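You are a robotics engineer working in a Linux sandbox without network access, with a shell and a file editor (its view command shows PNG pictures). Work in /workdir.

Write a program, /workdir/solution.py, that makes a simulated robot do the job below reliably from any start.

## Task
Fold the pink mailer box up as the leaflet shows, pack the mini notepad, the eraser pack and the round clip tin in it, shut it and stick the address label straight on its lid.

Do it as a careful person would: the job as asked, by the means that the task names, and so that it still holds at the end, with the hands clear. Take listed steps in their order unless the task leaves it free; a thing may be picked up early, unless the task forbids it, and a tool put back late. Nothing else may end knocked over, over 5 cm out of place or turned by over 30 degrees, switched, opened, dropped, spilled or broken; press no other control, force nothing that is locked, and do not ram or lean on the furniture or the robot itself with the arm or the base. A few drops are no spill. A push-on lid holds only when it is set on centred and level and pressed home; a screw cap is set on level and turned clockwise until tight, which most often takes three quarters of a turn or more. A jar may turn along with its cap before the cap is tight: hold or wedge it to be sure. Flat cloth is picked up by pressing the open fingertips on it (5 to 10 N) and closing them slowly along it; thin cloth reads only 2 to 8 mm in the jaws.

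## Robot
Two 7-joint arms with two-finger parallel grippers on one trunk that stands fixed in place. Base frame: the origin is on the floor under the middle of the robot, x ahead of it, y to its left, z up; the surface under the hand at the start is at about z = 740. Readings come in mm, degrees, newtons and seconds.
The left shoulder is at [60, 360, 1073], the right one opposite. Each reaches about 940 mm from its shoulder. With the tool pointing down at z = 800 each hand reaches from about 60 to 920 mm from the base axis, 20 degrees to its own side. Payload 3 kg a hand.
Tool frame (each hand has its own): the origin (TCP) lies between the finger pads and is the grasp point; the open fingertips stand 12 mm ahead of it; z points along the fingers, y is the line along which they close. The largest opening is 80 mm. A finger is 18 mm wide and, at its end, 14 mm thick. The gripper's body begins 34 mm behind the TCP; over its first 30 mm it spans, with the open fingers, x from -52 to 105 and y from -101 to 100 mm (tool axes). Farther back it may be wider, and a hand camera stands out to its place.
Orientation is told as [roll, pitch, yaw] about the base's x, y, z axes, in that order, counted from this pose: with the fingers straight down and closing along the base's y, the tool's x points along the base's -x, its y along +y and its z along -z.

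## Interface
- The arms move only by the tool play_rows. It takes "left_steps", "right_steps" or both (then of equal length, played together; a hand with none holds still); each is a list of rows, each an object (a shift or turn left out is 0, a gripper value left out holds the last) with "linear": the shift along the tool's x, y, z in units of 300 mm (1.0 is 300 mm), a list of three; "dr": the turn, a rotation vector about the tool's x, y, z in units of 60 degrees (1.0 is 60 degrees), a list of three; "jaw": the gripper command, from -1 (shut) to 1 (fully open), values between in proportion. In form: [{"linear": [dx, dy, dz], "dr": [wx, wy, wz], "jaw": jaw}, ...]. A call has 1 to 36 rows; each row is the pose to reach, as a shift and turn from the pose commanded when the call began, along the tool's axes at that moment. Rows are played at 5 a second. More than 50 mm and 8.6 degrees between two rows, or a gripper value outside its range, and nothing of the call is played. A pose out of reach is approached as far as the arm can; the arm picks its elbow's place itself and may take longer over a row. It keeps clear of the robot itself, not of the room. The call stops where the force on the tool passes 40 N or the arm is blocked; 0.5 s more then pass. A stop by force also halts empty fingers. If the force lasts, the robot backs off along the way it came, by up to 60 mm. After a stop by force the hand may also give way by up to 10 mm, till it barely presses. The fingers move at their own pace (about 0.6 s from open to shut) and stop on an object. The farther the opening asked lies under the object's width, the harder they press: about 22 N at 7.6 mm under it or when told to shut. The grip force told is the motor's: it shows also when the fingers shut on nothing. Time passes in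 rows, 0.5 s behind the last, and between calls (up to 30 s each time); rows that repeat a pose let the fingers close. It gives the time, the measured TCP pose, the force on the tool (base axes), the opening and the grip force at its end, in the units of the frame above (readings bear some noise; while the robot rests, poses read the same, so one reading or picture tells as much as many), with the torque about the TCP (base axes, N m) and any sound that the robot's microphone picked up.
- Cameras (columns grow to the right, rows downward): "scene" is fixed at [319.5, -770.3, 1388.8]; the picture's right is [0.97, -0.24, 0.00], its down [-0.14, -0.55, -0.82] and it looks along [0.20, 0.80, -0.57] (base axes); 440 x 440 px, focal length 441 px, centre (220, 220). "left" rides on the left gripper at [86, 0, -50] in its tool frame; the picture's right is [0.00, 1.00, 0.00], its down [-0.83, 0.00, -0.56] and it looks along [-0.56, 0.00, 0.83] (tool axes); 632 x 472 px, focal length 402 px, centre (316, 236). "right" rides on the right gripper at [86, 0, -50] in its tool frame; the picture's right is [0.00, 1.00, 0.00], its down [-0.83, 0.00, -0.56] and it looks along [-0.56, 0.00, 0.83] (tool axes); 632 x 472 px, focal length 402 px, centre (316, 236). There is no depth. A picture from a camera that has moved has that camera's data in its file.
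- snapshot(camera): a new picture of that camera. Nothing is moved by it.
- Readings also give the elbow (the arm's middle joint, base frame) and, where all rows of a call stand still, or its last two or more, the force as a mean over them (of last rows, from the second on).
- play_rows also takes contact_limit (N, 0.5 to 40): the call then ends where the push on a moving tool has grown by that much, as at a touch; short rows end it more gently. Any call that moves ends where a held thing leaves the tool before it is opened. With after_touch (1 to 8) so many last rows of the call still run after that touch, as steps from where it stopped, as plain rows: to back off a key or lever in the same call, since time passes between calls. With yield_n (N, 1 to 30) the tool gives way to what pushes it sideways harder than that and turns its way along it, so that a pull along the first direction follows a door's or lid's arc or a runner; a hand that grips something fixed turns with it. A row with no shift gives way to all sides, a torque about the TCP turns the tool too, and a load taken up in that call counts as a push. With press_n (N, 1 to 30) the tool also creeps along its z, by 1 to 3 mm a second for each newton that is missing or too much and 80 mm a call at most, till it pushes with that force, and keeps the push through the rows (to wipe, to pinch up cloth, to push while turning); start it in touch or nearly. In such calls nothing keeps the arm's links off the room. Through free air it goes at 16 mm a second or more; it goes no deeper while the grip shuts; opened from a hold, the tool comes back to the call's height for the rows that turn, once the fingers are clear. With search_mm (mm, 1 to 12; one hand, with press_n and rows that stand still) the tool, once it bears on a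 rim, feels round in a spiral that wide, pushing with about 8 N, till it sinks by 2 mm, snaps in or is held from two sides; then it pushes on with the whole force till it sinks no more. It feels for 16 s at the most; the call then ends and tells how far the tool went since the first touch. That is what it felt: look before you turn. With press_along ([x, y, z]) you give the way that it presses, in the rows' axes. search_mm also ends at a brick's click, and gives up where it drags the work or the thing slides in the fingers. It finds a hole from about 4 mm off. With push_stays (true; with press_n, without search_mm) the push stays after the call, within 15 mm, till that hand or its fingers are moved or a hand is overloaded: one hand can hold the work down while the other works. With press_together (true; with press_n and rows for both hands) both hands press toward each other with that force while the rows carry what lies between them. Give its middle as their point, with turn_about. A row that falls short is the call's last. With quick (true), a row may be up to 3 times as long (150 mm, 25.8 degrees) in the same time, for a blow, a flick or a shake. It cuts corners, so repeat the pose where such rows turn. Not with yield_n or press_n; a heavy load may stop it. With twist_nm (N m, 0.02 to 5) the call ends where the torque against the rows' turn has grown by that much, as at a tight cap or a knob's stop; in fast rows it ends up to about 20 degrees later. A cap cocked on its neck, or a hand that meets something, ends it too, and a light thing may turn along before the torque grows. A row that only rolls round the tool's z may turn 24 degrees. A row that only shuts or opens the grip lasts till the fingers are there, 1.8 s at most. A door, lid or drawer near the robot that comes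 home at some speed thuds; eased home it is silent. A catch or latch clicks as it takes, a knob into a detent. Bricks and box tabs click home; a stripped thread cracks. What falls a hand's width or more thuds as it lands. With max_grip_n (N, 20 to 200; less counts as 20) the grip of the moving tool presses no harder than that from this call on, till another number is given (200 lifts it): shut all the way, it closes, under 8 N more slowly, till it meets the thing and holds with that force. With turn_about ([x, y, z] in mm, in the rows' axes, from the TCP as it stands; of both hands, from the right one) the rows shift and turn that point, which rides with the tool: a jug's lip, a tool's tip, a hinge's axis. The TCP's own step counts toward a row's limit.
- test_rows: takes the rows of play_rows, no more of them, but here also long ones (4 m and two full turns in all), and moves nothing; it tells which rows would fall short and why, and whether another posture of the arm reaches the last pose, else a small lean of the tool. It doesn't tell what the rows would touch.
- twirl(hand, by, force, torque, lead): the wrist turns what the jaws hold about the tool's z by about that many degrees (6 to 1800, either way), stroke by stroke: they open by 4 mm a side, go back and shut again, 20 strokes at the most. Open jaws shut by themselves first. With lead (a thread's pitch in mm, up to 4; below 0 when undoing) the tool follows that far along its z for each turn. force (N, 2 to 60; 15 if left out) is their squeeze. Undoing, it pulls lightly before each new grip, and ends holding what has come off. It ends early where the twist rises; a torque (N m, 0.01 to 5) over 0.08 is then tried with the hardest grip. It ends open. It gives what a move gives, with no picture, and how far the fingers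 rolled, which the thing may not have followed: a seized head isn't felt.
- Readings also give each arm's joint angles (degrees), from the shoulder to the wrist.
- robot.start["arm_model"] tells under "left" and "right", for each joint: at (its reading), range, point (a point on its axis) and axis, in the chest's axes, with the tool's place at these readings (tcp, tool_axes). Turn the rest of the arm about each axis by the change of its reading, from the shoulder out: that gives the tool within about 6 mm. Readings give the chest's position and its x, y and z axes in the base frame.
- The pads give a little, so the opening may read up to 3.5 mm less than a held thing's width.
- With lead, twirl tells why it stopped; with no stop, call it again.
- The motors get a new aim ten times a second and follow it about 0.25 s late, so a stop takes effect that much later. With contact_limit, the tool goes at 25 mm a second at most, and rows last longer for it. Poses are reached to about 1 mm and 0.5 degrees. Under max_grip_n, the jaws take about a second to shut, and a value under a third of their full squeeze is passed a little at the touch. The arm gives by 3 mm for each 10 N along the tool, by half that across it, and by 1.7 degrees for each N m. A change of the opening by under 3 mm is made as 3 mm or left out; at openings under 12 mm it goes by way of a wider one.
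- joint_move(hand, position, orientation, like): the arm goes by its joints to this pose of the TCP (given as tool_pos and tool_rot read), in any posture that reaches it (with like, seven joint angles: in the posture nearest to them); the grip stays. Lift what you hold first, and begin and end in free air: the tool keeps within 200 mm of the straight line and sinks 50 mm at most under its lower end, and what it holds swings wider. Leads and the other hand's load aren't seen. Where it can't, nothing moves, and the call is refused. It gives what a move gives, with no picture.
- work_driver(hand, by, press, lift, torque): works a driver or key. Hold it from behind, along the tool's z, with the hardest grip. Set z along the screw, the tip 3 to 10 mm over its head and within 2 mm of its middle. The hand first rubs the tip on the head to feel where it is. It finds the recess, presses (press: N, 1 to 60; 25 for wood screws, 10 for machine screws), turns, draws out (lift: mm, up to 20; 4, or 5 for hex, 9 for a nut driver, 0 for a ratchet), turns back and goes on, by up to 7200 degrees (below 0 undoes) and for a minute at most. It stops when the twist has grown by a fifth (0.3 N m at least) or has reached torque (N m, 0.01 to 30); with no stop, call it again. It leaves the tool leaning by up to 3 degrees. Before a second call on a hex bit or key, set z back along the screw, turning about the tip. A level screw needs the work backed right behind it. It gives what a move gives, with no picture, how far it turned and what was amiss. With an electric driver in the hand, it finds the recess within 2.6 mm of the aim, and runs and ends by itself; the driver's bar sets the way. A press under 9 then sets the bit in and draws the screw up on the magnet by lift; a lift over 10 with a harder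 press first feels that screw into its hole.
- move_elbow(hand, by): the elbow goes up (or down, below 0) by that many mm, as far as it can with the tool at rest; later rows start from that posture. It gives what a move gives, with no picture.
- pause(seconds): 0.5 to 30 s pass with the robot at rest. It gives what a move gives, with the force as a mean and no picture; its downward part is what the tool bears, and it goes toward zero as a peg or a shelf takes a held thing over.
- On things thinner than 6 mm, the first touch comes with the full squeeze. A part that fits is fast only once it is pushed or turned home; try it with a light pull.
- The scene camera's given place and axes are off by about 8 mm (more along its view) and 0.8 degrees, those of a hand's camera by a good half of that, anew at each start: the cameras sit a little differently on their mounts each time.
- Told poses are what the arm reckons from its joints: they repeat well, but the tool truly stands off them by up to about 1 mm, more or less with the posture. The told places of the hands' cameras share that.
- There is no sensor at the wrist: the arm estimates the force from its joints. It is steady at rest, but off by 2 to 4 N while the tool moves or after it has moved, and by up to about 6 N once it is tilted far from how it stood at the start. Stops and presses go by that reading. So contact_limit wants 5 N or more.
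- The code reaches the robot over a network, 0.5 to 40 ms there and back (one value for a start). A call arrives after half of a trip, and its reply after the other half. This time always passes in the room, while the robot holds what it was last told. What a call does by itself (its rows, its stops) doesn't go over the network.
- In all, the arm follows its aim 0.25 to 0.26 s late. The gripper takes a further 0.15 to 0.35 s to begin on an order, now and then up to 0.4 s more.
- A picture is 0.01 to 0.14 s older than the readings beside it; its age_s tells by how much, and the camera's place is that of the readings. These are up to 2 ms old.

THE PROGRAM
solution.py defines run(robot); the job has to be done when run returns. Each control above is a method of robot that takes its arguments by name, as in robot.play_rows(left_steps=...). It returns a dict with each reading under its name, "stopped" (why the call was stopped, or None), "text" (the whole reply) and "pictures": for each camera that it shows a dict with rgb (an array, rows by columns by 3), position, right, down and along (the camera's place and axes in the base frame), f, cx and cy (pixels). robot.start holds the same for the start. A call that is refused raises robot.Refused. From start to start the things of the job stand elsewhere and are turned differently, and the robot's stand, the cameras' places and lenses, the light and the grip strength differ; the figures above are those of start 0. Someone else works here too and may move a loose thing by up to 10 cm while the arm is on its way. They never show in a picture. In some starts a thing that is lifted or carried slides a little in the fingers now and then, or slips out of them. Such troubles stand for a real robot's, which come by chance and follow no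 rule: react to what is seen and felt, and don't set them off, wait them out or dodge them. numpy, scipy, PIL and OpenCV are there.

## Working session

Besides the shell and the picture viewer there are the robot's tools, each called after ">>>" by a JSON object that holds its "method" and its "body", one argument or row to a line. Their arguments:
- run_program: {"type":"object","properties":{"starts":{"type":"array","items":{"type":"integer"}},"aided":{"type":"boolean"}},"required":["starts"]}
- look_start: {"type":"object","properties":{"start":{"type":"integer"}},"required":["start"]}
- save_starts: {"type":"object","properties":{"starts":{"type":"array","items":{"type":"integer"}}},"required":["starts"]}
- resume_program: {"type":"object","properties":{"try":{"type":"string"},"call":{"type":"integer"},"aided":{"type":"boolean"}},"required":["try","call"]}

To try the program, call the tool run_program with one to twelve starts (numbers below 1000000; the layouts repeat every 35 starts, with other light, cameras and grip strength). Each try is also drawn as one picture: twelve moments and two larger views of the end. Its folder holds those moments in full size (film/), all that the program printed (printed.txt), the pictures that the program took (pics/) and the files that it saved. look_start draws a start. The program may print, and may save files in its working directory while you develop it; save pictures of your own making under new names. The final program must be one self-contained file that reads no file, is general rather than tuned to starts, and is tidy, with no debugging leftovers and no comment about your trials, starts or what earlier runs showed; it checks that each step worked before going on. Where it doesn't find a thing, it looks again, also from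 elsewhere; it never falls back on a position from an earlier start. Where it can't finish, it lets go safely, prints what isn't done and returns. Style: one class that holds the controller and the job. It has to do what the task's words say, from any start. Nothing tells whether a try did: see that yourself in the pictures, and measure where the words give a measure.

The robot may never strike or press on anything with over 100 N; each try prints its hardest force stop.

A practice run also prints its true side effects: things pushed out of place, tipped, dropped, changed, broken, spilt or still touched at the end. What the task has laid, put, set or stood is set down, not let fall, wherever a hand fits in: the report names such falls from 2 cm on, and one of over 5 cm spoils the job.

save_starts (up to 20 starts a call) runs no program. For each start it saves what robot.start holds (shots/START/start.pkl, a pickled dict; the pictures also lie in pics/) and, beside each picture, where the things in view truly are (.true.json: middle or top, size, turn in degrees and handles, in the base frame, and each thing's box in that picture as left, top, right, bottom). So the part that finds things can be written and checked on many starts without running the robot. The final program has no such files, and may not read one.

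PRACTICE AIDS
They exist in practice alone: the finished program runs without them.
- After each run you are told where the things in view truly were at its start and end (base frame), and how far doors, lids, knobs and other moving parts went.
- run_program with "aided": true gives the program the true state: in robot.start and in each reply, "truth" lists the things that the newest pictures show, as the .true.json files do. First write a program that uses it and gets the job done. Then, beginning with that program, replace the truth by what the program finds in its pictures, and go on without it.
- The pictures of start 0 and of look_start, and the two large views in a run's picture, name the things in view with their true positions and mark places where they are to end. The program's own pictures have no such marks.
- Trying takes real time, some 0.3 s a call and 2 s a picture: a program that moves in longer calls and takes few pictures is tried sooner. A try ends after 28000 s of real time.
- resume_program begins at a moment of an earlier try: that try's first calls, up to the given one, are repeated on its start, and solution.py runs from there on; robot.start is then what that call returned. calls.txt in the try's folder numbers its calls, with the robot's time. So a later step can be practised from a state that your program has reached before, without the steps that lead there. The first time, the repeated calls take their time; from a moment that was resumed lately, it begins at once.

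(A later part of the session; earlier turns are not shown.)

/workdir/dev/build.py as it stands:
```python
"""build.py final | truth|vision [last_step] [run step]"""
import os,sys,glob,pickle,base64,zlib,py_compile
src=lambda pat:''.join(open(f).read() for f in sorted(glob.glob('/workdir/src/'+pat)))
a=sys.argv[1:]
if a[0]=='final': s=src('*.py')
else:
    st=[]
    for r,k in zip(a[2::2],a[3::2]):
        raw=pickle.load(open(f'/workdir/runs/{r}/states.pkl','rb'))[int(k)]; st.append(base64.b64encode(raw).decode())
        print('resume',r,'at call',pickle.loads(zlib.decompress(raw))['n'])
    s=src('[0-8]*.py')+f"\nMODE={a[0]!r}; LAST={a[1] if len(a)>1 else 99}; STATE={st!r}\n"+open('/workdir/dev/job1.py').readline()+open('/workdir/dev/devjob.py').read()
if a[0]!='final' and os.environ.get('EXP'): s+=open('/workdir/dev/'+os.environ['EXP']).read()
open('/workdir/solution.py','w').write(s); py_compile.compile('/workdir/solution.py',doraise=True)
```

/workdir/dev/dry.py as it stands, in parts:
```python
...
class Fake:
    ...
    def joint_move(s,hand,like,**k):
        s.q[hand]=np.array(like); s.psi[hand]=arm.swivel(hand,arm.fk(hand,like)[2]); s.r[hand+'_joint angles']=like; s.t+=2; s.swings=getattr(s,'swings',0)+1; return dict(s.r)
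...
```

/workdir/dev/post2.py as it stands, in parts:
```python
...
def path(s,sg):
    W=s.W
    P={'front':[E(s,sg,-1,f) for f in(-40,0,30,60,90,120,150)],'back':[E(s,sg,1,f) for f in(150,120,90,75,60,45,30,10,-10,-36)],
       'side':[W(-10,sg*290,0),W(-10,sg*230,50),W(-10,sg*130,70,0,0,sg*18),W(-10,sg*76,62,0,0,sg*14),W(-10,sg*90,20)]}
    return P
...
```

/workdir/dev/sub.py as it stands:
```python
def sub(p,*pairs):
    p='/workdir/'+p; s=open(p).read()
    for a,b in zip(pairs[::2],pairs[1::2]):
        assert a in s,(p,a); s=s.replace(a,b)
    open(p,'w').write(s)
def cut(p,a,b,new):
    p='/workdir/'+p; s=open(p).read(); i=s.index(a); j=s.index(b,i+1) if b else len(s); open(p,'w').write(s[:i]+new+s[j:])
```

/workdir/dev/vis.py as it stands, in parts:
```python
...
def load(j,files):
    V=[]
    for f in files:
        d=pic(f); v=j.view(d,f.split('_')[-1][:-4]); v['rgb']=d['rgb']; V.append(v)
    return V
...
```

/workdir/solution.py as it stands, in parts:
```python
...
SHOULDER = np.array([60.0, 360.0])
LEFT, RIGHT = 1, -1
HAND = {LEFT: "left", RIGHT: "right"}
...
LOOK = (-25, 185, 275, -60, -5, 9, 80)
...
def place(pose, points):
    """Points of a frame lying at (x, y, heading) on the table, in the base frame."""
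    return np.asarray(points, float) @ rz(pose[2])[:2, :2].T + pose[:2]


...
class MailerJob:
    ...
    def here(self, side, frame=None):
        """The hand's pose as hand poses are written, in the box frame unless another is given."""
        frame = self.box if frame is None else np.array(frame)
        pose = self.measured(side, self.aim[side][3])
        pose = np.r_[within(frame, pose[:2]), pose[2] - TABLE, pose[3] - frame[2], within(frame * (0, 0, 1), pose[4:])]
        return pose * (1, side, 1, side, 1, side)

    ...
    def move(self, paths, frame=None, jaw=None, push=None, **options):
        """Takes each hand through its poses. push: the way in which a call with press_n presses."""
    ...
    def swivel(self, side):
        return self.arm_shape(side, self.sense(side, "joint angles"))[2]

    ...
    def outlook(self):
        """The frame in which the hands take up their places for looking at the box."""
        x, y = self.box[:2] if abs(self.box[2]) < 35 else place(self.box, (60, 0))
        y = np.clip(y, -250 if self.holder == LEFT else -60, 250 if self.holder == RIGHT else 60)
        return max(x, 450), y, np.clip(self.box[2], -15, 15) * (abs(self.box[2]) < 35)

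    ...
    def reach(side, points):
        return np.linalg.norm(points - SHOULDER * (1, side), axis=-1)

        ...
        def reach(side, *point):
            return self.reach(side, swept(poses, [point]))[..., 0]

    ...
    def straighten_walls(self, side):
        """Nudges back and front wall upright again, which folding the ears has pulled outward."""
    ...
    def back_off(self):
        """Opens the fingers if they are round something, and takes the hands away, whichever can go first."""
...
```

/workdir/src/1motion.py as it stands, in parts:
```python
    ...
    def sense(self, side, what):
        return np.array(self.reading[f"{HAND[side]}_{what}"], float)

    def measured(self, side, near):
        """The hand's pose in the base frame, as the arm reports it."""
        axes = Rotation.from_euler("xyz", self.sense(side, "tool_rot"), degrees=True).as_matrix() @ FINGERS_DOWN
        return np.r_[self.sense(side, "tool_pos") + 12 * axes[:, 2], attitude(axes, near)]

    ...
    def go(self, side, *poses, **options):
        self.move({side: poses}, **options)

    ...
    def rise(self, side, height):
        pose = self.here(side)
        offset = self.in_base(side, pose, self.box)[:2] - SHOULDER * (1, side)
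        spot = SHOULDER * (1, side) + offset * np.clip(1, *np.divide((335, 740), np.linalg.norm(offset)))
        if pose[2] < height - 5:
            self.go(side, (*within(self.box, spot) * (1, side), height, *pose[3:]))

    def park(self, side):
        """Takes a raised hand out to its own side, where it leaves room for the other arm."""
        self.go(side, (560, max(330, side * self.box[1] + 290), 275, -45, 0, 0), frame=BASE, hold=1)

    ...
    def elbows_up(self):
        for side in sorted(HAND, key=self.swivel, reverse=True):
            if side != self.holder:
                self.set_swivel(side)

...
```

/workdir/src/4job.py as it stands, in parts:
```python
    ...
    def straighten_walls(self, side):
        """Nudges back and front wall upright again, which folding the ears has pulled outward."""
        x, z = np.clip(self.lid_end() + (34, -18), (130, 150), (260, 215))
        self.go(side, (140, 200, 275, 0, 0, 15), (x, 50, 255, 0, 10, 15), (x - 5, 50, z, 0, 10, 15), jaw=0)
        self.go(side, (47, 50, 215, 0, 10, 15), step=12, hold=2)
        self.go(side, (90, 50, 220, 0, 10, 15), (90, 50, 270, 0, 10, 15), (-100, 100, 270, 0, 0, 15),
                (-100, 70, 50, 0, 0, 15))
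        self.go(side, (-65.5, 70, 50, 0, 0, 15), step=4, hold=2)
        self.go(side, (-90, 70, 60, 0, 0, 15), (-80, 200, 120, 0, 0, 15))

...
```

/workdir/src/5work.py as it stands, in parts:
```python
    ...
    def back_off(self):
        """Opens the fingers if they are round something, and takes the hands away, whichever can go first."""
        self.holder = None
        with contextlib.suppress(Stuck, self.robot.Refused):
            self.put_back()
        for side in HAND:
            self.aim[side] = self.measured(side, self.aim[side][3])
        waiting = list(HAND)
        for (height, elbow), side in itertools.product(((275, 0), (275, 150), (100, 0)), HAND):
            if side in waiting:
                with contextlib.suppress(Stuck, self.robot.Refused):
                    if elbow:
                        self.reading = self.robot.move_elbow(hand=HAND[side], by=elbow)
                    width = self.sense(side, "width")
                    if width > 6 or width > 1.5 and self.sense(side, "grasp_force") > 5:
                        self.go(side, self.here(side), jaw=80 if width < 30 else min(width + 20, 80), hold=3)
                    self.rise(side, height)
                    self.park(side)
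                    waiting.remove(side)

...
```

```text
truly, parts that move: pink mailer box left inner wall turns from 90 (shut) to 0 (open) degrees: 0 at the start, -0.2 to 140.6 on the way, 87.6 at the end; pink mailer box right front ear turns from 90 (shut) to 0 (open) degrees: -0 at the start, -42 to 157.3 on the way, 89.5 at the end; pink mailer box right outer wall turns from 90 (shut) to 0 (open) degrees: -0 at the start, -0 to 90.4 on the way, 89.6 at the end; pink mailer box front wall turns from 90 (shut) to 0 (open) degrees: 0 at the start, 0 to 152.8 on the way, 89.4 at the end; pink mailer box right wall top turns from 90 (shut) to 0 (open) degrees: 0 at the start, 0 to 89 on the way, 87.2 at the end; pink mailer box left wall top turns from 90 (shut) to 0 (open) degrees: 0 at the start, -0.6 to 94.1 on the way, 91.8 at the end; pink mailer box right back ear turns from 90 (shut) to 0 (open) degrees: 0 at the start, -42.6 to 153.3 on the way, 89.5 at the end; pink mailer box right inner wall turns from 90 (shut) to 0 (open) degrees: 0 at the start, 0 to 140.1 on the way, 92.2 at the end

start 2128: the program ran to its end; ended at 1199 s after 545 calls; force stops 1, the hardest at 40 N; side effects: none; picture: runs/105_start2128/film.png
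truly, at the start (base frame, mm): pink mailer box middle [523.0, 52.0, 741.0], turned -78.0 degrees; mini notepad middle [476.0, 353.0, 748.0], turned 33.0 degrees; pink mailer box inside top [527.0, 52.0, 743.0], turned -78.0 degrees; eraser pack middle [672.0, 349.0, 748.0], turned -129.0 degrees; round clip tin middle [798.0, 330.0, 748.0], turned 28.0 degrees; address label middle [506.0, -353.0, 815.0], turned -69.0 degrees; pink mailer box right front ear middle [458.0, -79.0, 741.0], turned to -0.0 degrees (shut 90.0, open 0.0); pink mailer box right outer wall middle [549.0, -74.0, 741.0], turned to -0.0 degrees (shut 90.0, open 0.0); pink mailer box right wall top middle [556.0, -111.0, 741.0], turned to 0.0 degrees (shut 90.0, open 0.0); pink mailer box front wall middle [434.0, 33.0, 741.0], turned to 0.0 degrees (shut 90.0, open 0.0); pink mailer box right inner wall middle [564.0, -147.0, 741.0], turned to 0.0 degrees (shut 90.0, open 0.0); pink mailer box right back ear middle [634.0, -43.0, 741.0], turned to 0.0 degrees (shut 90.0, open 0.0); pink mailer box back wall middle [612.0, 70.0, 741.0], turned to -0.0 degrees (shut 90.0, open 0.0); pink mailer box left inner wall middle [482.0, 250.0, 741.0], turned to 0.0 degrees (shut 90.0, open 0.0); pink mailer box left wall top middle [489.0, 214.0, 741.0], turned to 0.0 degrees (shut 90.0, open 0.0); pink mailer box left front ear middle [412.0, 146.0, 741.0], turned to -0.0 degrees (shut 90.0, open 0.0)
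truly, at the end (base frame, mm): address label middle [505.0, -41.0, 810.0], turned -93.0 degrees; pink mailer box left wall top middle [505.0, 69.0, 811.0], turned to 87.2 degrees (shut 90.0, open 0.0); pink mailer box right wall top middle [489.0, -111.0, 811.0], turned to 87.5 degrees (shut 90.0, open 0.0); pink mailer box left lid wing middle [506.0, 57.0, 783.0], turned to 98.2 degrees (shut 90.0, open 0.0); pink mailer box right outer wall middle [489.0, -114.0, 776.0], turned to 89.6 degrees (shut 90.0, open 0.0); pink mailer box left outer wall middle [505.0, 72.0, 776.0], turned to 89.6 degrees (shut 90.0, open 0.0); pink mailer box right lid wing middle [492.0, -97.0, 783.0], turned to 103.1 degrees (shut 90.0, open 0.0); pink mailer box left inner wall middle [505.0, 65.0, 777.0], turned to 92.2 degrees (shut 90.0, open 0.0); pink mailer box right inner wall middle [490.0, -107.0, 777.0], turned to 91.9 degrees (shut 90.0, open 0.0); pink mailer box lid middle [498.0, -21.0, 808.0], turned to 91.5 degrees (shut 90.0, open 0.0); label feeder middle [546.0, -338.0, 777.0], turned -69.0 degrees; pink mailer box front wall middle [440.0, -16.0, 776.0], turned to 89.4 degrees (shut 90.0, open 0.0); pink mailer box tuck flap middle [443.0, -17.0, 775.0], turned to 88.1 degrees (shut 90.0, open 0.0); pink mailer box back wall middle [553.0, -26.0, 776.0], turned to 90.9 degrees (shut 90.0, open 0.0); purple drawer frame middle [495.0, -490.0, 763.0], turned -90.0 degrees; yellow drawer frame middle [620.0, -490.0, 763.0], turned -90.0 degrees
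truly, parts that move: pink mailer box right front ear turns from 90 (shut) to 0 (open) degrees: -0 at the start, -41.5 to 161.2 on the way, 89.5 at the end; pink mailer box right outer wall turns from 90 (shut) to 0 (open) degrees: -0 at the start, -0 to 90.5 on the way, 89.6 at the end; pink mailer box right wall top turns from 90 (shut) to 0 (open) degrees: 0 at the start, 0 to 89 on the way, 87.5 at the end; pink mailer box front wall turns from 90 (shut) to 0 (open) degrees: 0 at the start, 0 to 152.5 on the way, 89.4 at the end; pink mailer box right inner wall turns from 90 (shut) to 0 (open) degrees: 0 at the start, 0 to 140.7 on the way, 91.9 at the end; pink mailer box right back ear turns from 90 (shut) to 0 (open) degrees: 0 at the start, -42.7 to 150.6 on the way, 89.5 at the end; pink mailer box back wall turns from 90 (shut) to 0 (open) degrees: -0 at the start, -0 to 152.9 on the way, 90.9 at the end; pink mailer box left inner wall turns from 90 (shut) to 0 (open) degrees: 0 at the start, -0.2 to 140.9 on the way, 92.2 at the end
pack the notepad: stopped in row 6 (left hand): the held thing left the tool; the commanded pose is now the measured one
pack the notepad: the notepad is out of reach, so close to the box
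```

View /workdir/runs/105_start2122/film.png

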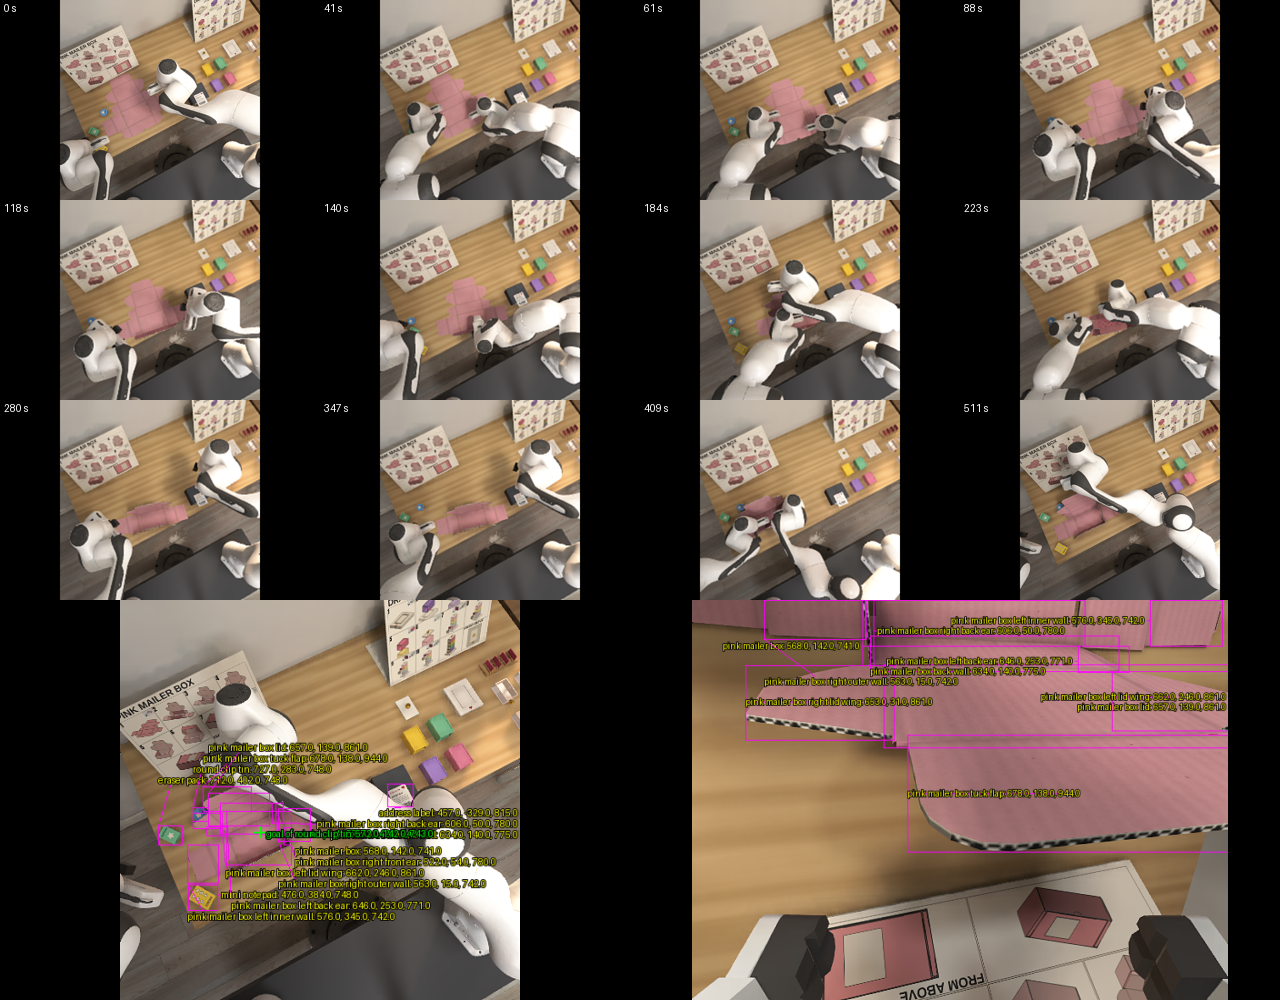

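```bash
cd /workdir && cp solution.py bak/final_105.py && rm -rf bak/src_105 && cp -r src bak/src_105; tail -50 runs/105_start2122/calls.txt | tr '\n' ';'; ls runs/105_start2122/pics | tail -8; ls runs/105_start2122/film; cat /tmp/d1.txt; grep -n "log" solution.py; cat dev/arm.py | head -60
```

```text
209 436.1 s play_rows;210 437.9 s play_rows;211 445.3 s play_rows;212 449.2 s play_rows;213 451.9 s play_rows;214 451.9 s snapshot;215 456.6 s play_rows;216 457.7 s joint_move;217 458.9 s joint_move;218 461.4 s play_rows;219 466.2 s play_rows;220 467.1 s play_rows;221 467.8 s play_rows;222 469.5 s play_rows;223 471.5 s play_rows;224 473.5 s play_rows;225 474.2 s play_rows;226 476.8 s move_elbow;227 477.5 s play_rows;228 478.2 s play_rows;229 479.5 s play_rows;230 480.8 s play_rows;231 481.7 s play_rows;232 483.0 s play_rows;233 483.7 s play_rows;234 485.4 s move_elbow;235 486.7 s play_rows;236 487.4 s play_rows;237 488.7 s play_rows;238 489.4 s play_rows;239 490.3 s play_rows;240 491.6 s play_rows;241 492.5 s play_rows;242 493.8 s play_rows;243 494.5 s play_rows;244 496.3 s move_elbow;245 497.6 s play_rows;246 498.4 s play_rows;247 499.7 s play_rows;248 500.4 s play_rows;249 501.1 s play_rows;250 502.4 s play_rows;251 503.4 s play_rows;252 504.7 s play_rows;253 505.5 s play_rows;254 507.2 s move_elbow;255 508.6 s play_rows;256 509.3 s play_rows;257 510.6 s play_rows;258 511.3 s play_rows;220_left.json
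220_left.png
221_right.json
221_right.png
242_right.json
242_right.png
251_right.json
251_right.png
00_0s.png
01_41s.png
02_61s.png
03_88s.png
04_118s.png
05_140s.png
06_184s.png
07_223s.png
08_280s.png
09_347s.png
10_409s.png
11_511s.png
14 [633.  -20.  129.9] c633,4,130 c633,4,125 c613,4,105 c603,4,90 c583,4,60 c583,4,55 c553,16,30 c513,28,5 c473,16,-15 >503,28,0 park not [750. 210.] >543,184,-5 >533,16,0
  t=1127 HITslide:5/4[-190 -147][ 615 -234   44] HITslide_blank:4/4[-178 -164][ 615 -236   44]
16 [573.9 -11.8  -6.9] c544,-84,-2 c484,-84,-2 >604,-24,-2 >544,-132,-2
  t=897 
31:# Colours as (log red/green, log blue/green), relative to the table's wood.
430:        return rgb, np.log(blurred[..., ::2] / blurred[..., 1:2])
538:        light = np.log(self.sample(view["light"], across, np.nan))
628:        mask = ndimage.binary_fill_holes(cv2.morphologyEx(mask, cv2.MORPH_CLOSE, np.ones((5, 5), np.uint8)))
631:        mask = cv2.morphologyEx(mask.astype(np.uint8), cv2.MORPH_OPEN, disc)
import numpy as np, pickle
from scipy.spatial.transform import Rotation as Rot
AM=pickle.load(open('/workdir/shots/0/start.pkl','rb'))['arm_model']
CH=np.array([0,0,1073.])
def rodr(a,t):
    K=np.array([[0,-a[2],a[1]],[a[2],0,-a[0]],[-a[1],a[0],0]]); return np.eye(3)+np.sin(t)*K+(1-np.cos(t))*K@K
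def fk(h,q):
    m=AM[h]; R=np.eye(3); t=np.zeros(3); P=[];A=[]
    for i in range(7):
        p=np.array(m['point'][i]); a=np.array(m['axis'][i]); a/=np.linalg.norm(a)
        P.append(R@p+t+CH); A.append(R@a)
        Q=rodr(a,np.radians(q[i]-m['at'][i])); t=t+R@(p-Q@p); R=R@Q
    return R@m['tcp']+t+CH, R@np.array(m['tool_axes']).T, np.array(P), np.array(A)
def jac(p,P,A): return np.vstack([np.cross(A,p-P).T/300,A.T])
def ik(h,p,R,q,rest=None,it=30,gain=.0):
    q=np.array(q,float); lo,hi=np.array(AM[h]['range']).T
    for k in range(it):
        p0,Ra,P,A=fk(h,q); e=np.r_[(p-p0)/300,Rot.from_matrix(R@Ra.T).as_rotvec()]
        J=jac(p0,P,A); Ji=J.T@np.linalg.inv(J@J.T+1e-4*np.eye(6)); d=Ji@e
        for _ in range(2):
            bad=((q+np.degrees(d)*.3>hi)&(d>0))|((q+np.degrees(d)*.3<lo)&(d<0))|((q>=hi-1e-6)&(d>0))|((q<=lo+1e-6)&(d<0))
            if not bad.any(): break
            J[:,bad]=0; d=J.T@np.linalg.solve(J@J.T+1e-4*np.eye(6),e)
        if rest is not None: d+=gain*(np.eye(7)-Ji@J)@np.radians(rest-q)
        d*=min(1,.3/max(abs(d).max(),1e-9)); q=np.clip(q+np.degrees(d),lo,hi)
        if abs(d).max()<1e-4: break
    return q,np.linalg.norm(e[:3])*300,np.degrees(np.linalg.norm(e[3:]))
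def swivel(h,P):
    S=P[1]; a=P[5]-S; a/=np.linalg.norm(a); u=np.array([0,0,1.])-a*a[2]; u/=np.linalg.norm(u)
    v=np.cross(a,u)*(1 if h=='left' else -1); e=P[3]-S
    return np.degrees(np.arctan2(e@v,e@u))
def iks(h,p,R,psi,q,it=25):
    q=np.array(q,float)
    for k in range(it):
        p0,Ra,P,A=fk(h,q); s0=swivel(h,P)
        e=np.r_[(p-p0)/300,Rot.from_matrix(R@Ra.T).as_rotvec(),np.radians(psi-s0)*.5]
        g=np.zeros(7)
        for i in range(5):
            Pi=P.copy(); d=1e-3
            for m in(3,5):
                if m>i: Pi[m]=P[m]+d*np.cross(A[i],P[m]-P[i])
            g[i]=np.radians(swivel(h,Pi)-s0)/d*.5
        J=np.vstack([jac(p0,P,A),g]); d=np.linalg.solve(J.T@J+1e-4*np.eye(7),J.T@e)
        d*=min(1,.3/max(abs(d).max(),1e-9)); q+=np.degrees(d)
        if abs(d).max()<1e-3: break
    return q,np.linalg.norm(e[:3])*300
```

```bash
cd /workdir && cat > dev/exp1.py <<'EOF'


class Spy:
    def __init__(self, robot):
        import pickle
        self.robot, self.Refused = robot, robot.Refused
        self.start = dict(robot.start, arm_model=pickle.load(open('/workdir/shots/0/start.pkl', 'rb'))['arm_model'])

    def __getattr__(self, name):
        def call(**k):
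            import sys
            f, who = sys._getframe(1), []
            while f and len(who) < 6:
                who.append(f.f_code.co_name); f = f.f_back
            who = [w for w in who if w not in ('follow', 'move', 'go')][:2]
            try:
                r = getattr(self.robot, name)(**k)
            except self.Refused as e:
                print(name, who, 'REFUSED', e); raise
            note = [l for l in r['text'].split('\n') if 'short' in l or 'reach' in l or 'stopped' in l]
            hands = [h for h in ('left', 'right') if h + '_steps' in k or k.get('hand') == h]
            if name != 'test_rows':
                print(name[:5], who, *[(h[0], np.round(r[h + '_tool_pos']).astype(int).tolist(), np.round(r[h + '_joint angles']).astype(int).tolist()) for h in hands], ' '.join(note)[:330])
            return r
        return call


class Exp(MailerJob):
    def measure(self, expected=None):
        sides = [side for side in HAND if side != self.holder]
        self.move({side: [LOOK] for side in sides}, frame=self.outlook(), hold=1)


def run(robot):
    job = Exp(Spy(robot))
    job.box = np.array([568.0, 142.0, -2.0])
    job.folds.update({"front": 80, "back": 73.4, "lid": 2.4, "right front ear": 90, "right back ear": 88})
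    job.holder = LEFT
    print(job.swivel(RIGHT), job.here(RIGHT).round(), np.array(job.arm_model["right"]["range"]).round().tolist())
    try:
        job.straighten_walls(RIGHT)
        print("straightened")
    except Stuck as trouble:
        print(trouble, job.swivel(RIGHT), job.here(RIGHT).round())
        job.back_off()
        print(job.swivel(RIGHT), job.here(RIGHT).round())
EOF
cat bak/final_105.py dev/exp1.py > solution.py
```

```text
(no output)
```

>>> {"method": "resume_program", "body": {
  "try": "105_start2122",
  "call": 218
}}

```text
start 2122: the program ran to its end; ended at 477 s after 5 calls; force stops 0; side effects: order box is still touched; order box left side is still touched; picture: runs/106_start2122/film.png
truly, at the start (base frame, mm): pink mailer box middle [576.0, 83.0, 741.0], turned -90.0 degrees; mini notepad middle [476.0, 384.0, 748.0], turned 124.0 degrees; pink mailer box inside top [580.0, 83.0, 743.0], turned -90.0 degrees; eraser pack middle [598.0, 383.0, 748.0], turned 130.0 degrees; round clip tin middle [684.0, 275.0, 748.0], turned -15.0 degrees; address label middle [457.0, -329.0, 815.0], turned -93.0 degrees; pink mailer box right inner wall middle [576.0, -120.0, 741.0], turned to 0.0 degrees (shut 90.0, open 0.0); pink mailer box right wall top middle [576.0, -83.0, 741.0], turned to 0.0 degrees (shut 90.0, open 0.0); pink mailer box right outer wall middle [576.0, -45.0, 741.0], turned to -0.0 degrees (shut 90.0, open 0.0); pink mailer box left inner wall middle [576.0, 286.0, 741.0], turned to 0.0 degrees (shut 90.0, open 0.0); pink mailer box right back ear middle [665.0, -32.0, 741.0], turned to 0.0 degrees (shut 90.0, open 0.0); pink mailer box left wall top middle [576.0, 249.0, 741.0],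 turned to 0.0 degrees (shut 90.0, open 0.0); pink mailer box right front ear middle [486.0, -32.0, 741.0], turned to -0.0 degrees (shut 90.0, open 0.0); pink mailer box left front ear middle [486.0, 198.0, 741.0], turned to -0.0 degrees (shut 90.0, open 0.0); pink mailer box left outer wall middle [576.0, 211.0, 741.0], turned to -0.0 degrees (shut 90.0, open 0.0); label feeder middle [500.0, -331.0, 777.0], turned -93.0 degrees
truly, at the end (base frame, mm): pink mailer box middle [568.0, 142.0, 741.0], turned -92.0 degrees; mini notepad middle [476.0, 384.0, 748.0], turned 124.0 degrees; pink mailer box inside top [572.0, 142.0, 743.0], turned -92.0 degrees; eraser pack middle [712.0, 402.0, 748.0], turned 128.0 degrees; round clip tin middle [727.0, 283.0, 748.0], turned -4.0 degrees; address label middle [457.0, -329.0, 815.0], turned -93.0 degrees; pink mailer box left outer wall middle [574.0, 270.0, 741.0], turned to -0.0 degrees (shut 90.0, open 0.0); pink mailer box left front ear middle [507.0, 258.0, 774.0], turned to -18.9 degrees (shut 90.0, open 0.0); pink mailer box left wall top middle [575.0, 307.0, 741.0], turned to 0.4 degrees (shut 90.0, open 0.0); pink mailer box left back ear middle [639.0, 253.0, 774.0], turned to -18.7 degrees (shut 90.0, open 0.0); pink mailer box left inner wall middle [577.0, 345.0, 742.0], turned to 0.4 degrees (shut 90.0, open 0.0); pink mailer box front wall middle [511.0, 144.0, 776.0], turned to 88.3 degrees (shut 90.0, open 0.0); pink mailer box back wall middle [626.0, 139.0, 776.0], turned to 87.9 degrees (shut 90.0, open 0.0); pink mailer box left lid wing middle [631.0, 247.0, 865.0], turned to 0.0 degrees (shut 90.0, open 0.0); pink mailer box right inner wall middle [560.0, -61.0, 742.0], turned to -0.0 degrees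 (shut 90.0, open 0.0); pink mailer box right front ear middle [532.0, 53.0, 775.0], turned to 90.3 degrees (shut 90.0, open 0.0)
truly, parts that move: pink mailer box right inner wall turns from 90 (shut) to 0 (open) degrees: 0 at the start, 0 to 0 on the way, -0 at the end; pink mailer box right wall top turns from 90 (shut) to 0 (open) degrees: 0 at the start, 0 to 0.1 on the way, 0 at the end; pink mailer box right outer wall turns from 90 (shut) to 0 (open) degrees: -0 at the start, -0 to 0.1 on the way, -0 at the end; pink mailer box left inner wall turns from 90 (shut) to 0 (open) degrees: 0 at the start, -0.2 to 0.6 on the way, 0.4 at the end; pink mailer box right back ear turns from 90 (shut) to 0 (open) degrees: 0 at the start, -42.8 to 153.1 on the way, 87.8 at the end; pink mailer box left wall top turns from 90 (shut) to 0 (open) degrees: 0 at the start, -0.6 to 0.4 on the way, 0.4 at the end; pink mailer box right front ear turns from 90 (shut) to 0 (open) degrees: -0 at the start, -42.1 to 158.3 on the way, 90.3 at the end; pink mailer box left front ear turns from 90 (shut) to 0 (open) degrees: -0 at the start, -44.9 to -0 on the way, -18.9 at the end
54.07903302277021 [-22. 268. 274. -60.  -5.   9.] [[-164.0, 164.0], [-99.0, 99.0], [-164.0, 164.0], [6.0, 174.0], [-164.0, 164.0], [-33.0, 179.0], [-209.0, 119.0]]
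play_ ['straighten_walls', 'run'] ('r', [715, 84, 967], [44, 62, -35, 43, 49, 85, 20]) 
play_ ['straighten_walls', 'run'] ('r', [616, 87, 967], [64, 42, -40, 83, 47, 71, 14]) 
play_ ['straighten_walls', 'run'] ('r', [465, 73, 802], [79, 37, -32, 119, 63, 30, 1]) 
play_ ['straighten_walls', 'run'] ('r', [500, 72, 801], [76, 40, -32, 114, 61, 33, 1]) 
play_ ['straighten_walls', 'run'] ('r', [480, -58, 871], [79, 18, -43, 136, 52, 31, -4]) 
straightened
```

```bash
cd /workdir && sed -i 's/"back": 73.4, "lid": 2.4/"back": 62, "lid": 2.4/' dev/exp1.py && cat bak/final_105.py dev/exp1.py > solution.py
```

```text
(no output)
```

>>> {"method": "resume_program", "body": {
  "try": "105_start2122",
  "call": 218
}}

```text
start 2122: the program ran to its end; ended at 475 s after 6 calls; force stops 0; side effects: none; picture: runs/107_start2122/film.png
truly, at the start (base frame, mm): pink mailer box middle [576.0, 83.0, 741.0], turned -90.0 degrees; mini notepad middle [476.0, 384.0, 748.0], turned 124.0 degrees; pink mailer box inside top [580.0, 83.0, 743.0], turned -90.0 degrees; eraser pack middle [598.0, 383.0, 748.0], turned 130.0 degrees; round clip tin middle [684.0, 275.0, 748.0], turned -15.0 degrees; address label middle [457.0, -329.0, 815.0], turned -93.0 degrees; pink mailer box right inner wall middle [576.0, -120.0, 741.0], turned to 0.0 degrees (shut 90.0, open 0.0); pink mailer box right wall top middle [576.0, -83.0, 741.0], turned to 0.0 degrees (shut 90.0, open 0.0); pink mailer box right outer wall middle [576.0, -45.0, 741.0], turned to -0.0 degrees (shut 90.0, open 0.0); pink mailer box left inner wall middle [576.0, 286.0, 741.0], turned to 0.0 degrees (shut 90.0, open 0.0); pink mailer box right back ear middle [665.0, -32.0, 741.0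], turned to 0.0 degrees (shut 90.0, open 0.0); pink mailer box left wall top middle [576.0, 249.0, 741.0], turned to 0.0 degrees (shut 90.0, open 0.0); pink mailer box right front ear middle [486.0, -32.0, 741.0], turned to -0.0 degrees (shut 90.0, open 0.0); pink mailer box left front ear middle [486.0, 198.0, 741.0], turned to -0.0 degrees (shut 90.0, open 0.0); pink mailer box left outer wall middle [576.0, 211.0, 741.0], turned to -0.0 degrees (shut 90.0, open 0.0); label feeder middle [500.0, -331.0, 777.0], turned -93.0 degrees
truly, at the end (base frame, mm): pink mailer box middle [568.0, 143.0, 742.0], turned -92.0 degrees; mini notepad middle [476.0, 384.0, 748.0], turned 124.0 degrees; pink mailer box inside top [572.0, 142.0, 743.0], turned -92.0 degrees; eraser pack middle [712.0, 402.0, 748.0], turned 128.0 degrees; round clip tin middle [727.0, 283.0, 748.0], turned -4.0 degrees; address label middle [457.0, -329.0, 815.0], turned -93.0 degrees; label feeder middle [500.0, -331.0, 777.0], turned -93.0 degrees; pink mailer box left lid wing middle [662.0, 246.0, 861.0], turned to 0.0 degrees (shut 90.0, open 0.0); pink mailer box left inner wall middle [576.0, 345.0, 742.0], turned to 0.4 degrees (shut 90.0, open 0.0); pink mailer box left wall top middle [574.0, 308.0, 742.0], turned to 0.5 degrees (shut 90.0, open 0.0); pink mailer box left front ear middle [499.0, 259.0, 771.0], turned to -19.0 degrees (shut 90.0, open 0.0); purple drawer frame middle [495.0, -490.0, 763.0], turned -90.0 degrees; yellow drawer frame middle [620.0, -490.0, 763.0], turned -90.0 degrees; pink mailer box left back ear middle [646.0, 253.0, 771.0], turned to -18.8 degrees (shut 90.0, open 0.0); pink mailer box tuck flap middle [678.0, 138.0, 944.0], turned to 1.1 degrees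 (shut 90.0, open 0.0); pink mailer box left outer wall middle [573.0, 270.0, 741.0], turned to -0.0 degrees (shut 90.0, open 0.0)
truly, parts that move: pink mailer box right inner wall turns from 90 (shut) to 0 (open) degrees: 0 at the start, 0 to 0 on the way, -0 at the end; pink mailer box right wall top turns from 90 (shut) to 0 (open) degrees: 0 at the start, 0 to 0 on the way, 0 at the end; pink mailer box right outer wall turns from 90 (shut) to 0 (open) degrees: -0 at the start, -0 to -0 on the way, 0 at the end; pink mailer box left inner wall turns from 90 (shut) to 0 (open) degrees: 0 at the start, 0 to 0.4 on the way, 0.4 at the end; pink mailer box right back ear turns from 90 (shut) to 0 (open) degrees: 0 at the start, 0 to 87.8 on the way, 87.7 at the end; pink mailer box left wall top turns from 90 (shut) to 0 (open) degrees: 0 at the start, 0 to 0.5 on the way, 0.5 at the end; pink mailer box right front ear turns from 90 (shut) to 0 (open) degrees: -0 at the start, -0 to 90.3 on the way, 90.3 at the end; pink mailer box left front ear turns from 90 (shut) to 0 (open) degrees: -0 at the start, -19 to -0 on the way, -19 at the end
54.07903302277021 [-22. 268. 274. -60.  -5.   9.] [[-164.0, 164.0], [-99.0, 99.0], [-164.0, 164.0], [6.0, 174.0], [-164.0, 164.0], [-33.0, 179.0], [-209.0, 119.0]]
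play_ ['straighten_walls', 'run'] ('r', [748, 43, 1012], [40, 72, -64, 26, 76, 97, 21]) right hand out of reach, approached as far as the arm can: row 14 (row 14: the arm is stretched; short by 11.0 mm and 1.0 degrees)
a pose is out of reach -119.76705136803383 [181.  90. 260.   0.   7.  15.]
play_ ['back_off', 'run'] ('l', [561, 241, 755], [-42, 49, 50, 126, -68, 38, 54]) 
play_ ['rise', 'back_off'] ('l', [560, 241, 1017], [-77, 32, 96, 127, -37, 62, 36]) 
play_ ['park', 'back_off'] ('l', [561, 432, 1026], [-96, 49, 100, 126, -51, 74, -17]) 
play_ ['rise', 'back_off'] ('r', [699, 14, 1026], [64, 57, -67, 68, 66, 90, 6]) 
play_ ['park', 'back_off'] ('r', [560, -330, 1028], [95, 40, -101, 128, 43, 68, -73]) 
43.02891568977459 [  9. 473. 277. -47.   0.  -0.]
```

```bash
cd /workdir && python - <<'EOF'
import sys
sys.path.insert(0,'dev')
from sub import sub
sub('src/4job.py',
'''        self.go(side, (140, 200, 275, 0, 0, 15), (x, 50, 255, 0, 10, 15), (x - 5, 50, z, 0, 10, 15), jaw=0)
''',
'''        far = np.clip(self.reach(side, place(self.box, (x, 50 * side))) - 780, 0, 30) / 2
        self.go(side, (140, 200, 275, 0, 0, 15), (x, 50 + far, 255, 0, 10, 15 + far),
                (x - 5, 50 + far, z, 0, 10, 15 + far), jaw=0)
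''')
sub('src/1motion.py',
'''    def park(self, side):
''',
'''    def bend_elbow(self, side):
        """Draws in an arm that is stretched straight or beyond, from where rows do not bring it back."""
        joints, position = self.sense(side, "joint angles"), self.sense(side, "tool_pos")
        if joints[3] < 30:
            joints[3] = 65
            position += np.r_[0.05 * (SHOULDER * (1, side) - position[:2]), 25]
            self.reading = self.robot.joint_move(hand=HAND[side], position=position.tolist(), like=joints.tolist(),
                                                 orientation=self.sense(side, "tool_rot").tolist())
            self.aim[side] = self.measured(side, self.aim[side][3])

    def park(self, side):
''')
sub('src/5work.py',
'''                    self.rise(side, height)
                    self.park(side)
''',
'''                    self.bend_elbow(side)
                    self.rise(side, height)
                    self.park(side)
''')
s=open('dev/exp1.py').read()
s=s[:s.index('    try:\n        job.straighten_walls')]+'''    for back in (62, 56):
        job.folds["back"] = back
        try:
            job.straighten_walls(RIGHT)
            print("straightened", back)
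            job.measure()
        except Stuck as trouble:
            print(trouble, job.swivel(RIGHT), job.here(RIGHT).round())
            break
    job.go(RIGHT, (140, 200, 275, 0, 0, 15), (150, 50, 255, 0, 10, 15))
    for x, z in ((160, 255), (168, 255), (172, 250), (176, 245), (171, 215), (180, 215), (185, 215)):
        with contextlib.suppress(Stuck):
            job.go(RIGHT, (x, 50, z, 0, 10, 15))
        if job.sense(RIGHT, "joint angles")[3] < 22:
            break
    with contextlib.suppress(Stuck):
        job.rise(RIGHT, 275)
    job.back_off()
    print(job.swivel(RIGHT), job.here(RIGHT).round())
    job.elbows_up()
    job.measure()
    print(job.swivel(RIGHT), job.here(RIGHT).round())
'''
open('dev/exp2.py','w').write(s)
EOF
python dev/build.py final; cat solution.py dev/exp2.py > /tmp/s.py; cp /tmp/s.py solution.py
```

```text
(no output)
```

>>> {"method": "resume_program", "body": {
  "try": "105_start2122",
  "call": 218
}}

```text
start 2122: the program ran to its end; ended at 522 s after 30 calls; force stops 0; side effects: none; picture: runs/108_start2122/film.png
truly, at the start (base frame, mm): pink mailer box middle [576.0, 83.0, 741.0], turned -90.0 degrees; mini notepad middle [476.0, 384.0, 748.0], turned 124.0 degrees; pink mailer box inside top [580.0, 83.0, 743.0], turned -90.0 degrees; eraser pack middle [598.0, 383.0, 748.0], turned 130.0 degrees; round clip tin middle [684.0, 275.0, 748.0], turned -15.0 degrees; address label middle [457.0, -329.0, 815.0], turned -93.0 degrees; pink mailer box right inner wall middle [576.0, -120.0, 741.0], turned to 0.0 degrees (shut 90.0, open 0.0); pink mailer box right wall top middle [576.0, -83.0, 741.0], turned to 0.0 degrees (shut 90.0, open 0.0); pink mailer box right outer wall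 middle [576.0, -45.0, 741.0], turned to -0.0 degrees (shut 90.0, open 0.0); pink mailer box left inner wall middle [576.0, 286.0, 741.0], turned to 0.0 degrees (shut 90.0, open 0.0); pink mailer box right back ear middle [665.0, -32.0, 741.0], turned to 0.0 degrees (shut 90.0, open 0.0); pink mailer box left wall top middle [576.0, 249.0, 741.0], turned to 0.0 degrees (shut 90.0, open 0.0); pink mailer box right front ear middle [486.0, -32.0, 741.0], turned to -0.0 degrees (shut 90.0, open 0.0); pink mailer box left front ear middle [486.0, 198.0, 741.0], turned to -0.0 degrees (shut 90.0, open 0.0); pink mailer box left outer wall middle [576.0, 211.0, 741.0], turned to -0.0 degrees (shut 90.0, open 0.0); label feeder middle [500.0, -331.0, 777.0], turned -93.0 degrees
truly, at the end (base frame, mm): pink mailer box middle [568.0, 142.0, 742.0], turned -92.0 degrees; mini notepad middle [476.0, 384.0, 748.0], turned 124.0 degrees; pink mailer box inside top [572.0, 142.0, 743.0], turned -92.0 degrees; round clip tin middle [727.0, 283.0, 748.0], turned -4.0 degrees; pink mailer box tuck flap middle [624.0, 140.0, 951.0], turned to 1.0 degrees (shut 90.0, open 0.0); pink mailer box left lid wing middle [630.0, 247.0, 865.0], turned to 0.0 degrees (shut 90.0, open 0.0); pink mailer box lid middle [626.0, 140.0, 865.0], turned to 3.1 degrees (shut 90.0, open 0.0); pink mailer box right lid wing middle [622.0, 32.0, 865.0], turned to 0.1 degrees (shut 90.0, open 0.0); pink mailer box left front ear middle [507.0, 259.0, 774.0], turned to -18.9 degrees (shut 90.0, open 0.0); pink mailer box left back ear middle [638.0, 253.0, 774.0], turned to -18.7 degrees (shut 90.0, open 0.0); pink mailer box front wall middle [510.0, 145.0, 776.0], turned to 88.2 degrees (shut 90.0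, open 0.0); pink mailer box back wall middle [626.0, 140.0, 776.0], turned to 87.7 degrees (shut 90.0, open 0.0); pink mailer box left outer wall middle [573.0, 270.0, 741.0], turned to -0.0 degrees (shut 90.0, open 0.0); pink mailer box left wall top middle [574.0, 308.0, 742.0], turned to 0.4 degrees (shut 90.0, open 0.0); pink mailer box right inner wall middle [560.0, -61.0, 742.0], turned to -0.0 degrees (shut 90.0, open 0.0); pink mailer box left inner wall middle [576.0, 345.0, 742.0], turned to 0.4 degrees (shut 90.0, open 0.0)
truly, parts that move: pink mailer box right inner wall turns from 90 (shut) to 0 (open) degrees: 0 at the start, 0 to 0 on the way, -0 at the end; pink mailer box right wall top turns from 90 (shut) to 0 (open) degrees: 0 at the start, 0 to 0 on the way, 0 at the end; pink mailer box right outer wall turns from 90 (shut) to 0 (open) degrees: -0 at the start, -0 to -0 on the way, 0 at the end; pink mailer box left inner wall turns from 90 (shut) to 0 (open) degrees: 0 at the start, 0 to 0.4 on the way, 0.4 at the end; pink mailer box right back ear turns from 90 (shut) to 0 (open) degrees: 0 at the start, 0 to 87.8 on the way, 87.7 at the end; pink mailer box left wall top turns from 90 (shut) to 0 (open) degrees: 0 at the start, 0 to 0.4 on the way, 0.4 at the end; pink mailer box right front ear turns from 90 (shut) to 0 (open) degrees: -0 at the start, -0 to 90.3 on the way, 90.3 at the end; pink mailer box left front ear turns from 90 (shut) to 0 (open) degrees: -0 at the start, -19 to -0 on the way, -18.9 at the end
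 can: row 1 (row 1: the arm is stretched; short by 17.0 mm and 0.0 degrees)
play_ ['run', '<module>'] ('r', [719, 83, 1006], [41, 72, -56, 24, 70, 97, 25]) right hand out of reach, approached as far as the arm can: row 1 (row 1: the arm is stretched; short by 21.0 mm and 0.0 degrees)
play_ ['run', '<module>'] ('r', [719, 82, 1006], [40, 72, -53, 23, 67, 97, 25]) right hand out of reach, approached as far as the arm can: row 1 (row 1: the arm is stretched; short by 26.0 mm and 0.0 degrees)
play_ ['run', '<module>'] ('r', [723, 80, 996], [41, 72, -53, 25, 67, 96, 24]) right hand out of reach, approached as far as the arm can: row 1 (row 1: the arm is stretched; short by 12.0 mm and 0.0 degrees)
play_ ['run', '<module>'] ('r', [723, 81, 994], [41, 71, -53, 26, 67, 95, 24]) right hand out of reach, approached as far as the arm can: row 1 (row 1: the arm is stretched; short by 37.0 mm and 0.0 degrees)
play_ ['run', '<module>'] ('r', [723, 80, 992], [42, 71, -53, 28, 67, 95, 23]) right hand out of reach, approached as far as the arm can: row 1 (row 1: the arm is stretched; short by 19.0 mm and 0.0 degrees)
play_ ['rise', 'run'] ('r', [676, 49, 1026], [64, 55, -63, 66, 64, 90, 10]) 
play_ ['back_off', 'run'] ('l', [561, 240, 755], [-42, 49, 50, 126, -67, 38, 54]) 
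play_ ['rise', 'back_off'] ('l', [561, 241, 1017], [-77, 32, 96, 128, -37, 62, 36]) 
play_ ['park', 'back_off'] ('l', [560, 431, 1027], [-97, 49, 100, 126, -50, 74, -17]) 
play_ ['park', 'back_off'] ('r', [561, -330, 1028], [98, 33, -101, 129, 37, 64, -69]) 
35.14207825874833 [ 10. 472. 276. -47.   0.  -0.]
play_ ['set_swivel', 'elbows_up'] ('r', [660, -401, 982], [62, 44, -77, 110, 47, 67, -34]) 
joint ['set_swivel', 'elbows_up'] ('r', [660, -401, 982], [47, 24, -55, 112, 24, 56, -20]) 
joint ['set_swivel', 'elbows_up'] ('r', [660, -400, 982], [-4, 14, 0, 113, 0, 52, -4]) 
play_ ['set_swivel', 'elbows_up'] ('r', [535, -126, 1027], [9, -4, 16, 132, 10, 44, -40]) 
play_ ['set_swivel', 'elbows_up'] ('l', [659, 473, 982], [-74, 44, 76, 108, -48, 68, 19]) 
joint ['set_swivel', 'elbows_up'] ('l', [660, 473, 982], [-58, 25, 52, 110, -24, 57, 5]) 
joint ['set_swivel', 'elbows_up'] ('l', [659, 473, 982], [-10, 16, 0, 111, -1, 53, -10]) 
play_ ['set_swivel', 'elbows_up'] ('l', [548, 248, 1027], [-1, -8, 12, 136, 14, 46, -60]) 
play_ ['measure', 'run'] ('l', [549, 248, 1027], [-1, -8, 12, 136, 14, 46, -60]) ('r', [536, -127, 1027], [9, -4, 16, 133, 10, 43, -40]) 
1.159197091967336 [-21. 268. 275. -60.  -5.   9.]
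```

```bash
cd /workdir && head -22 runs/108_start2122/printed.txt | cut -c1-230; ls runs/105_start2122/film/*.json 2>/dev/null | head -2; cat > /tmp/e.py <<'EOF'
import sys, json, glob, numpy as np
sys.path.insert(0,'/workdir/bak')
from PIL import Image
import final_105 as F
def pic(p):
    d=json.load(open(p.replace('.png','.json'))); d['rgb']=np.array(Image.open(p).convert('RGB')); return d
print(json.load(open('/workdir/runs/105_start2122/pics/251_right.json')))
EOF
python /tmp/e.py; ls runs/105_start2122/pics/*.png | sed 's/.*\///' | tr '\n' ' '
```

```text
54.07903302277021 [-22. 268. 274. -60.  -5.   9.] [[-164.0, 164.0], [-99.0, 99.0], [-164.0, 164.0], [6.0, 174.0], [-164.0, 164.0], [-33.0, 179.0], [-209.0, 119.0]]
play_ ['straighten_walls', 'run'] ('r', [760, 61, 1008], [38, 72, -59, 28, 86, 93, 17]) right hand out of reach, approached as far as the arm can: row 14 (row 14: the arm is stretched; short by 5.0 mm and 1.0 degrees)
play_ ['straighten_walls', 'run'] ('r', [761, 64, 949], [42, 74, -56, 37, 85, 88, 12]) 
play_ ['straighten_walls', 'run'] ('r', [616, 86, 966], [79, 59, -70, 81, 72, 85, 7]) 
play_ ['straighten_walls', 'run'] ('r', [466, 73, 801], [108, 63, -66, 117, 91, 58, -6]) 
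play_ ['straighten_walls', 'run'] ('r', [500, 71, 801], [102, 64, -65, 112, 90, 60, -7]) 
play_ ['straighten_walls', 'run'] ('r', [482, -58, 871], [111, 54, -79, 132, 84, 63, -18]) 
straightened 62
play_ ['measure', 'run'] ('r', [536, -125, 1027], [114, 47, -99, 128, 60, 68, -72]) 
play_ ['straighten_walls', 'run'] ('r', [772, 39, 1009], [34, 74, -58, 23, 83, 93, 18]) right hand out of reach, approached as far as the arm can: row 15 (row 15: the arm is stretched; short by 28.0 mm and 3.0 degrees)
a pose is out of reach -124.97327396642493 [205.  90. 259.   0.   8.  28.]
play_ ['run', '<module>'] ('r', [718, 84, 1007], [43, 71, -57, 27, 70, 97, 24]) 
play_ ['run', '<module>'] ('r', [718, 84, 1006], [43, 71, -57, 27, 70, 97, 24]) right hand out of reach, approached as far as the arm can: row 1 (row 1: the arm is stretched; short by 10.0 mm and 0.0 degrees)
play_ ['run', '<module>'] ('r', [719, 83, 1006], [41, 72, -56, 24, 70, 97, 25]) right hand out of reach, approached as far as the arm can: row 1 (row 1: the arm is stretched; short by 17.0 mm and 0.0 degrees)
play_ ['run', '<module>'] ('r', [719, 83, 1006], [41, 72, -56, 24, 70, 97, 25]) right hand out of reach, approached as far as the arm can: row 1 (row 1: the arm is stretched; short by 21.0 mm and 0.0 degrees)
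play_ ['run', '<module>'] ('r', [719, 82, 1006], [40, 72, -53, 23, 67, 97, 25]) right hand out of reach, approached as far as the arm can: row 1 (row 1: the arm is stretched; short by 26.0 mm and 0.0 degrees)
play_ ['run', '<module>'] ('r', [723, 80, 996], [41, 72, -53, 25, 67, 96, 24]) right hand out of reach, approached as far as the arm can: row 1 (row 1: the arm is stretched; short by 12.0 mm and 0.0 degrees)
play_ ['run', '<module>'] ('r', [723, 81, 994], [41, 71, -53, 26, 67, 95, 24]) right hand out of reach, approached as far as the arm can: row 1 (row 1: the arm is stretched; short by 37.0 mm and 0.0 degrees)
play_ ['run', '<module>'] ('r', [723, 80, 992], [42, 71, -53, 28, 67, 95, 23]) right hand out of reach, approached as far as the arm can: row 1 (row 1: the arm is stretched; short by 19.0 mm and 0.0 degrees)
play_ ['rise', 'run'] ('r', [676, 49, 1026], [64, 55, -63, 66, 64, 90, 10]) 
play_ ['back_off', 'run'] ('l', [561, 240, 755], [-42, 49, 50, 126, -67, 38, 54]) 
play_ ['rise', 'back_off'] ('l', [561, 241, 1017], [-77, 32, 96, 128, -37, 62, 36]) 
{'position': [485.3, -204.6, 1061.9], 'right': [-0.8421, 0.5394, 0.0043], 'down': [0.387, 0.5988, 0.7012], 'along': [0.3756, 0.5921, -0.7129], 'f': 401.9, 'cx': 316.0, 'cy': 236.0, 'age_s': 0.036}
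000_left.png 000_right.png 000_scene.png 002_left.png 003_right.png 006_left.png 007_right.png 009_left.png 010_right.png 013_left.png 014_right.png 016_left.png 017_right.png 020_left.png 021_right.png 044_left.png 045_right.png 061_left.png 062_right.png 079_left.png 080_right.png 097_left.png 098_right.png 125_right.png 146_right.png 159_left.png 160_right.png 165_left.png 167_left.png 178_left.png 179_right.png 184_left.png 186_left.png 188_left.png 190_left.png 192_left.png 195_left.png 197_left.png 208_left.png 209_right.png 220_left.png 221_right.png 242_right.png 251_right.png 
```

```bash
cd /workdir && python - <<'EOF'
s=open('dev/exp1.py').read()
s=s[:s.index('    job.holder = LEFT')]+'''    print(job.here(RIGHT).round(), job.sense(RIGHT, "joint angles"), job.sense(RIGHT, "elbow"), job.reading["text"][:300])
    with contextlib.suppress(Stuck):
        job.rise(RIGHT, 275)
    job.back_off()
    print(job.swivel(RIGHT), job.here(RIGHT).round())
    job.measure()
    job.elbows_up()
    print(job.swivel(RIGHT), job.here(RIGHT).round())
'''
open('dev/exp3.py','w').write(s)
EOF
python dev/build.py final; cat solution.py dev/exp3.py > /tmp/s.py; cp /tmp/s.py solution.py
```

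```text
(no output)
```

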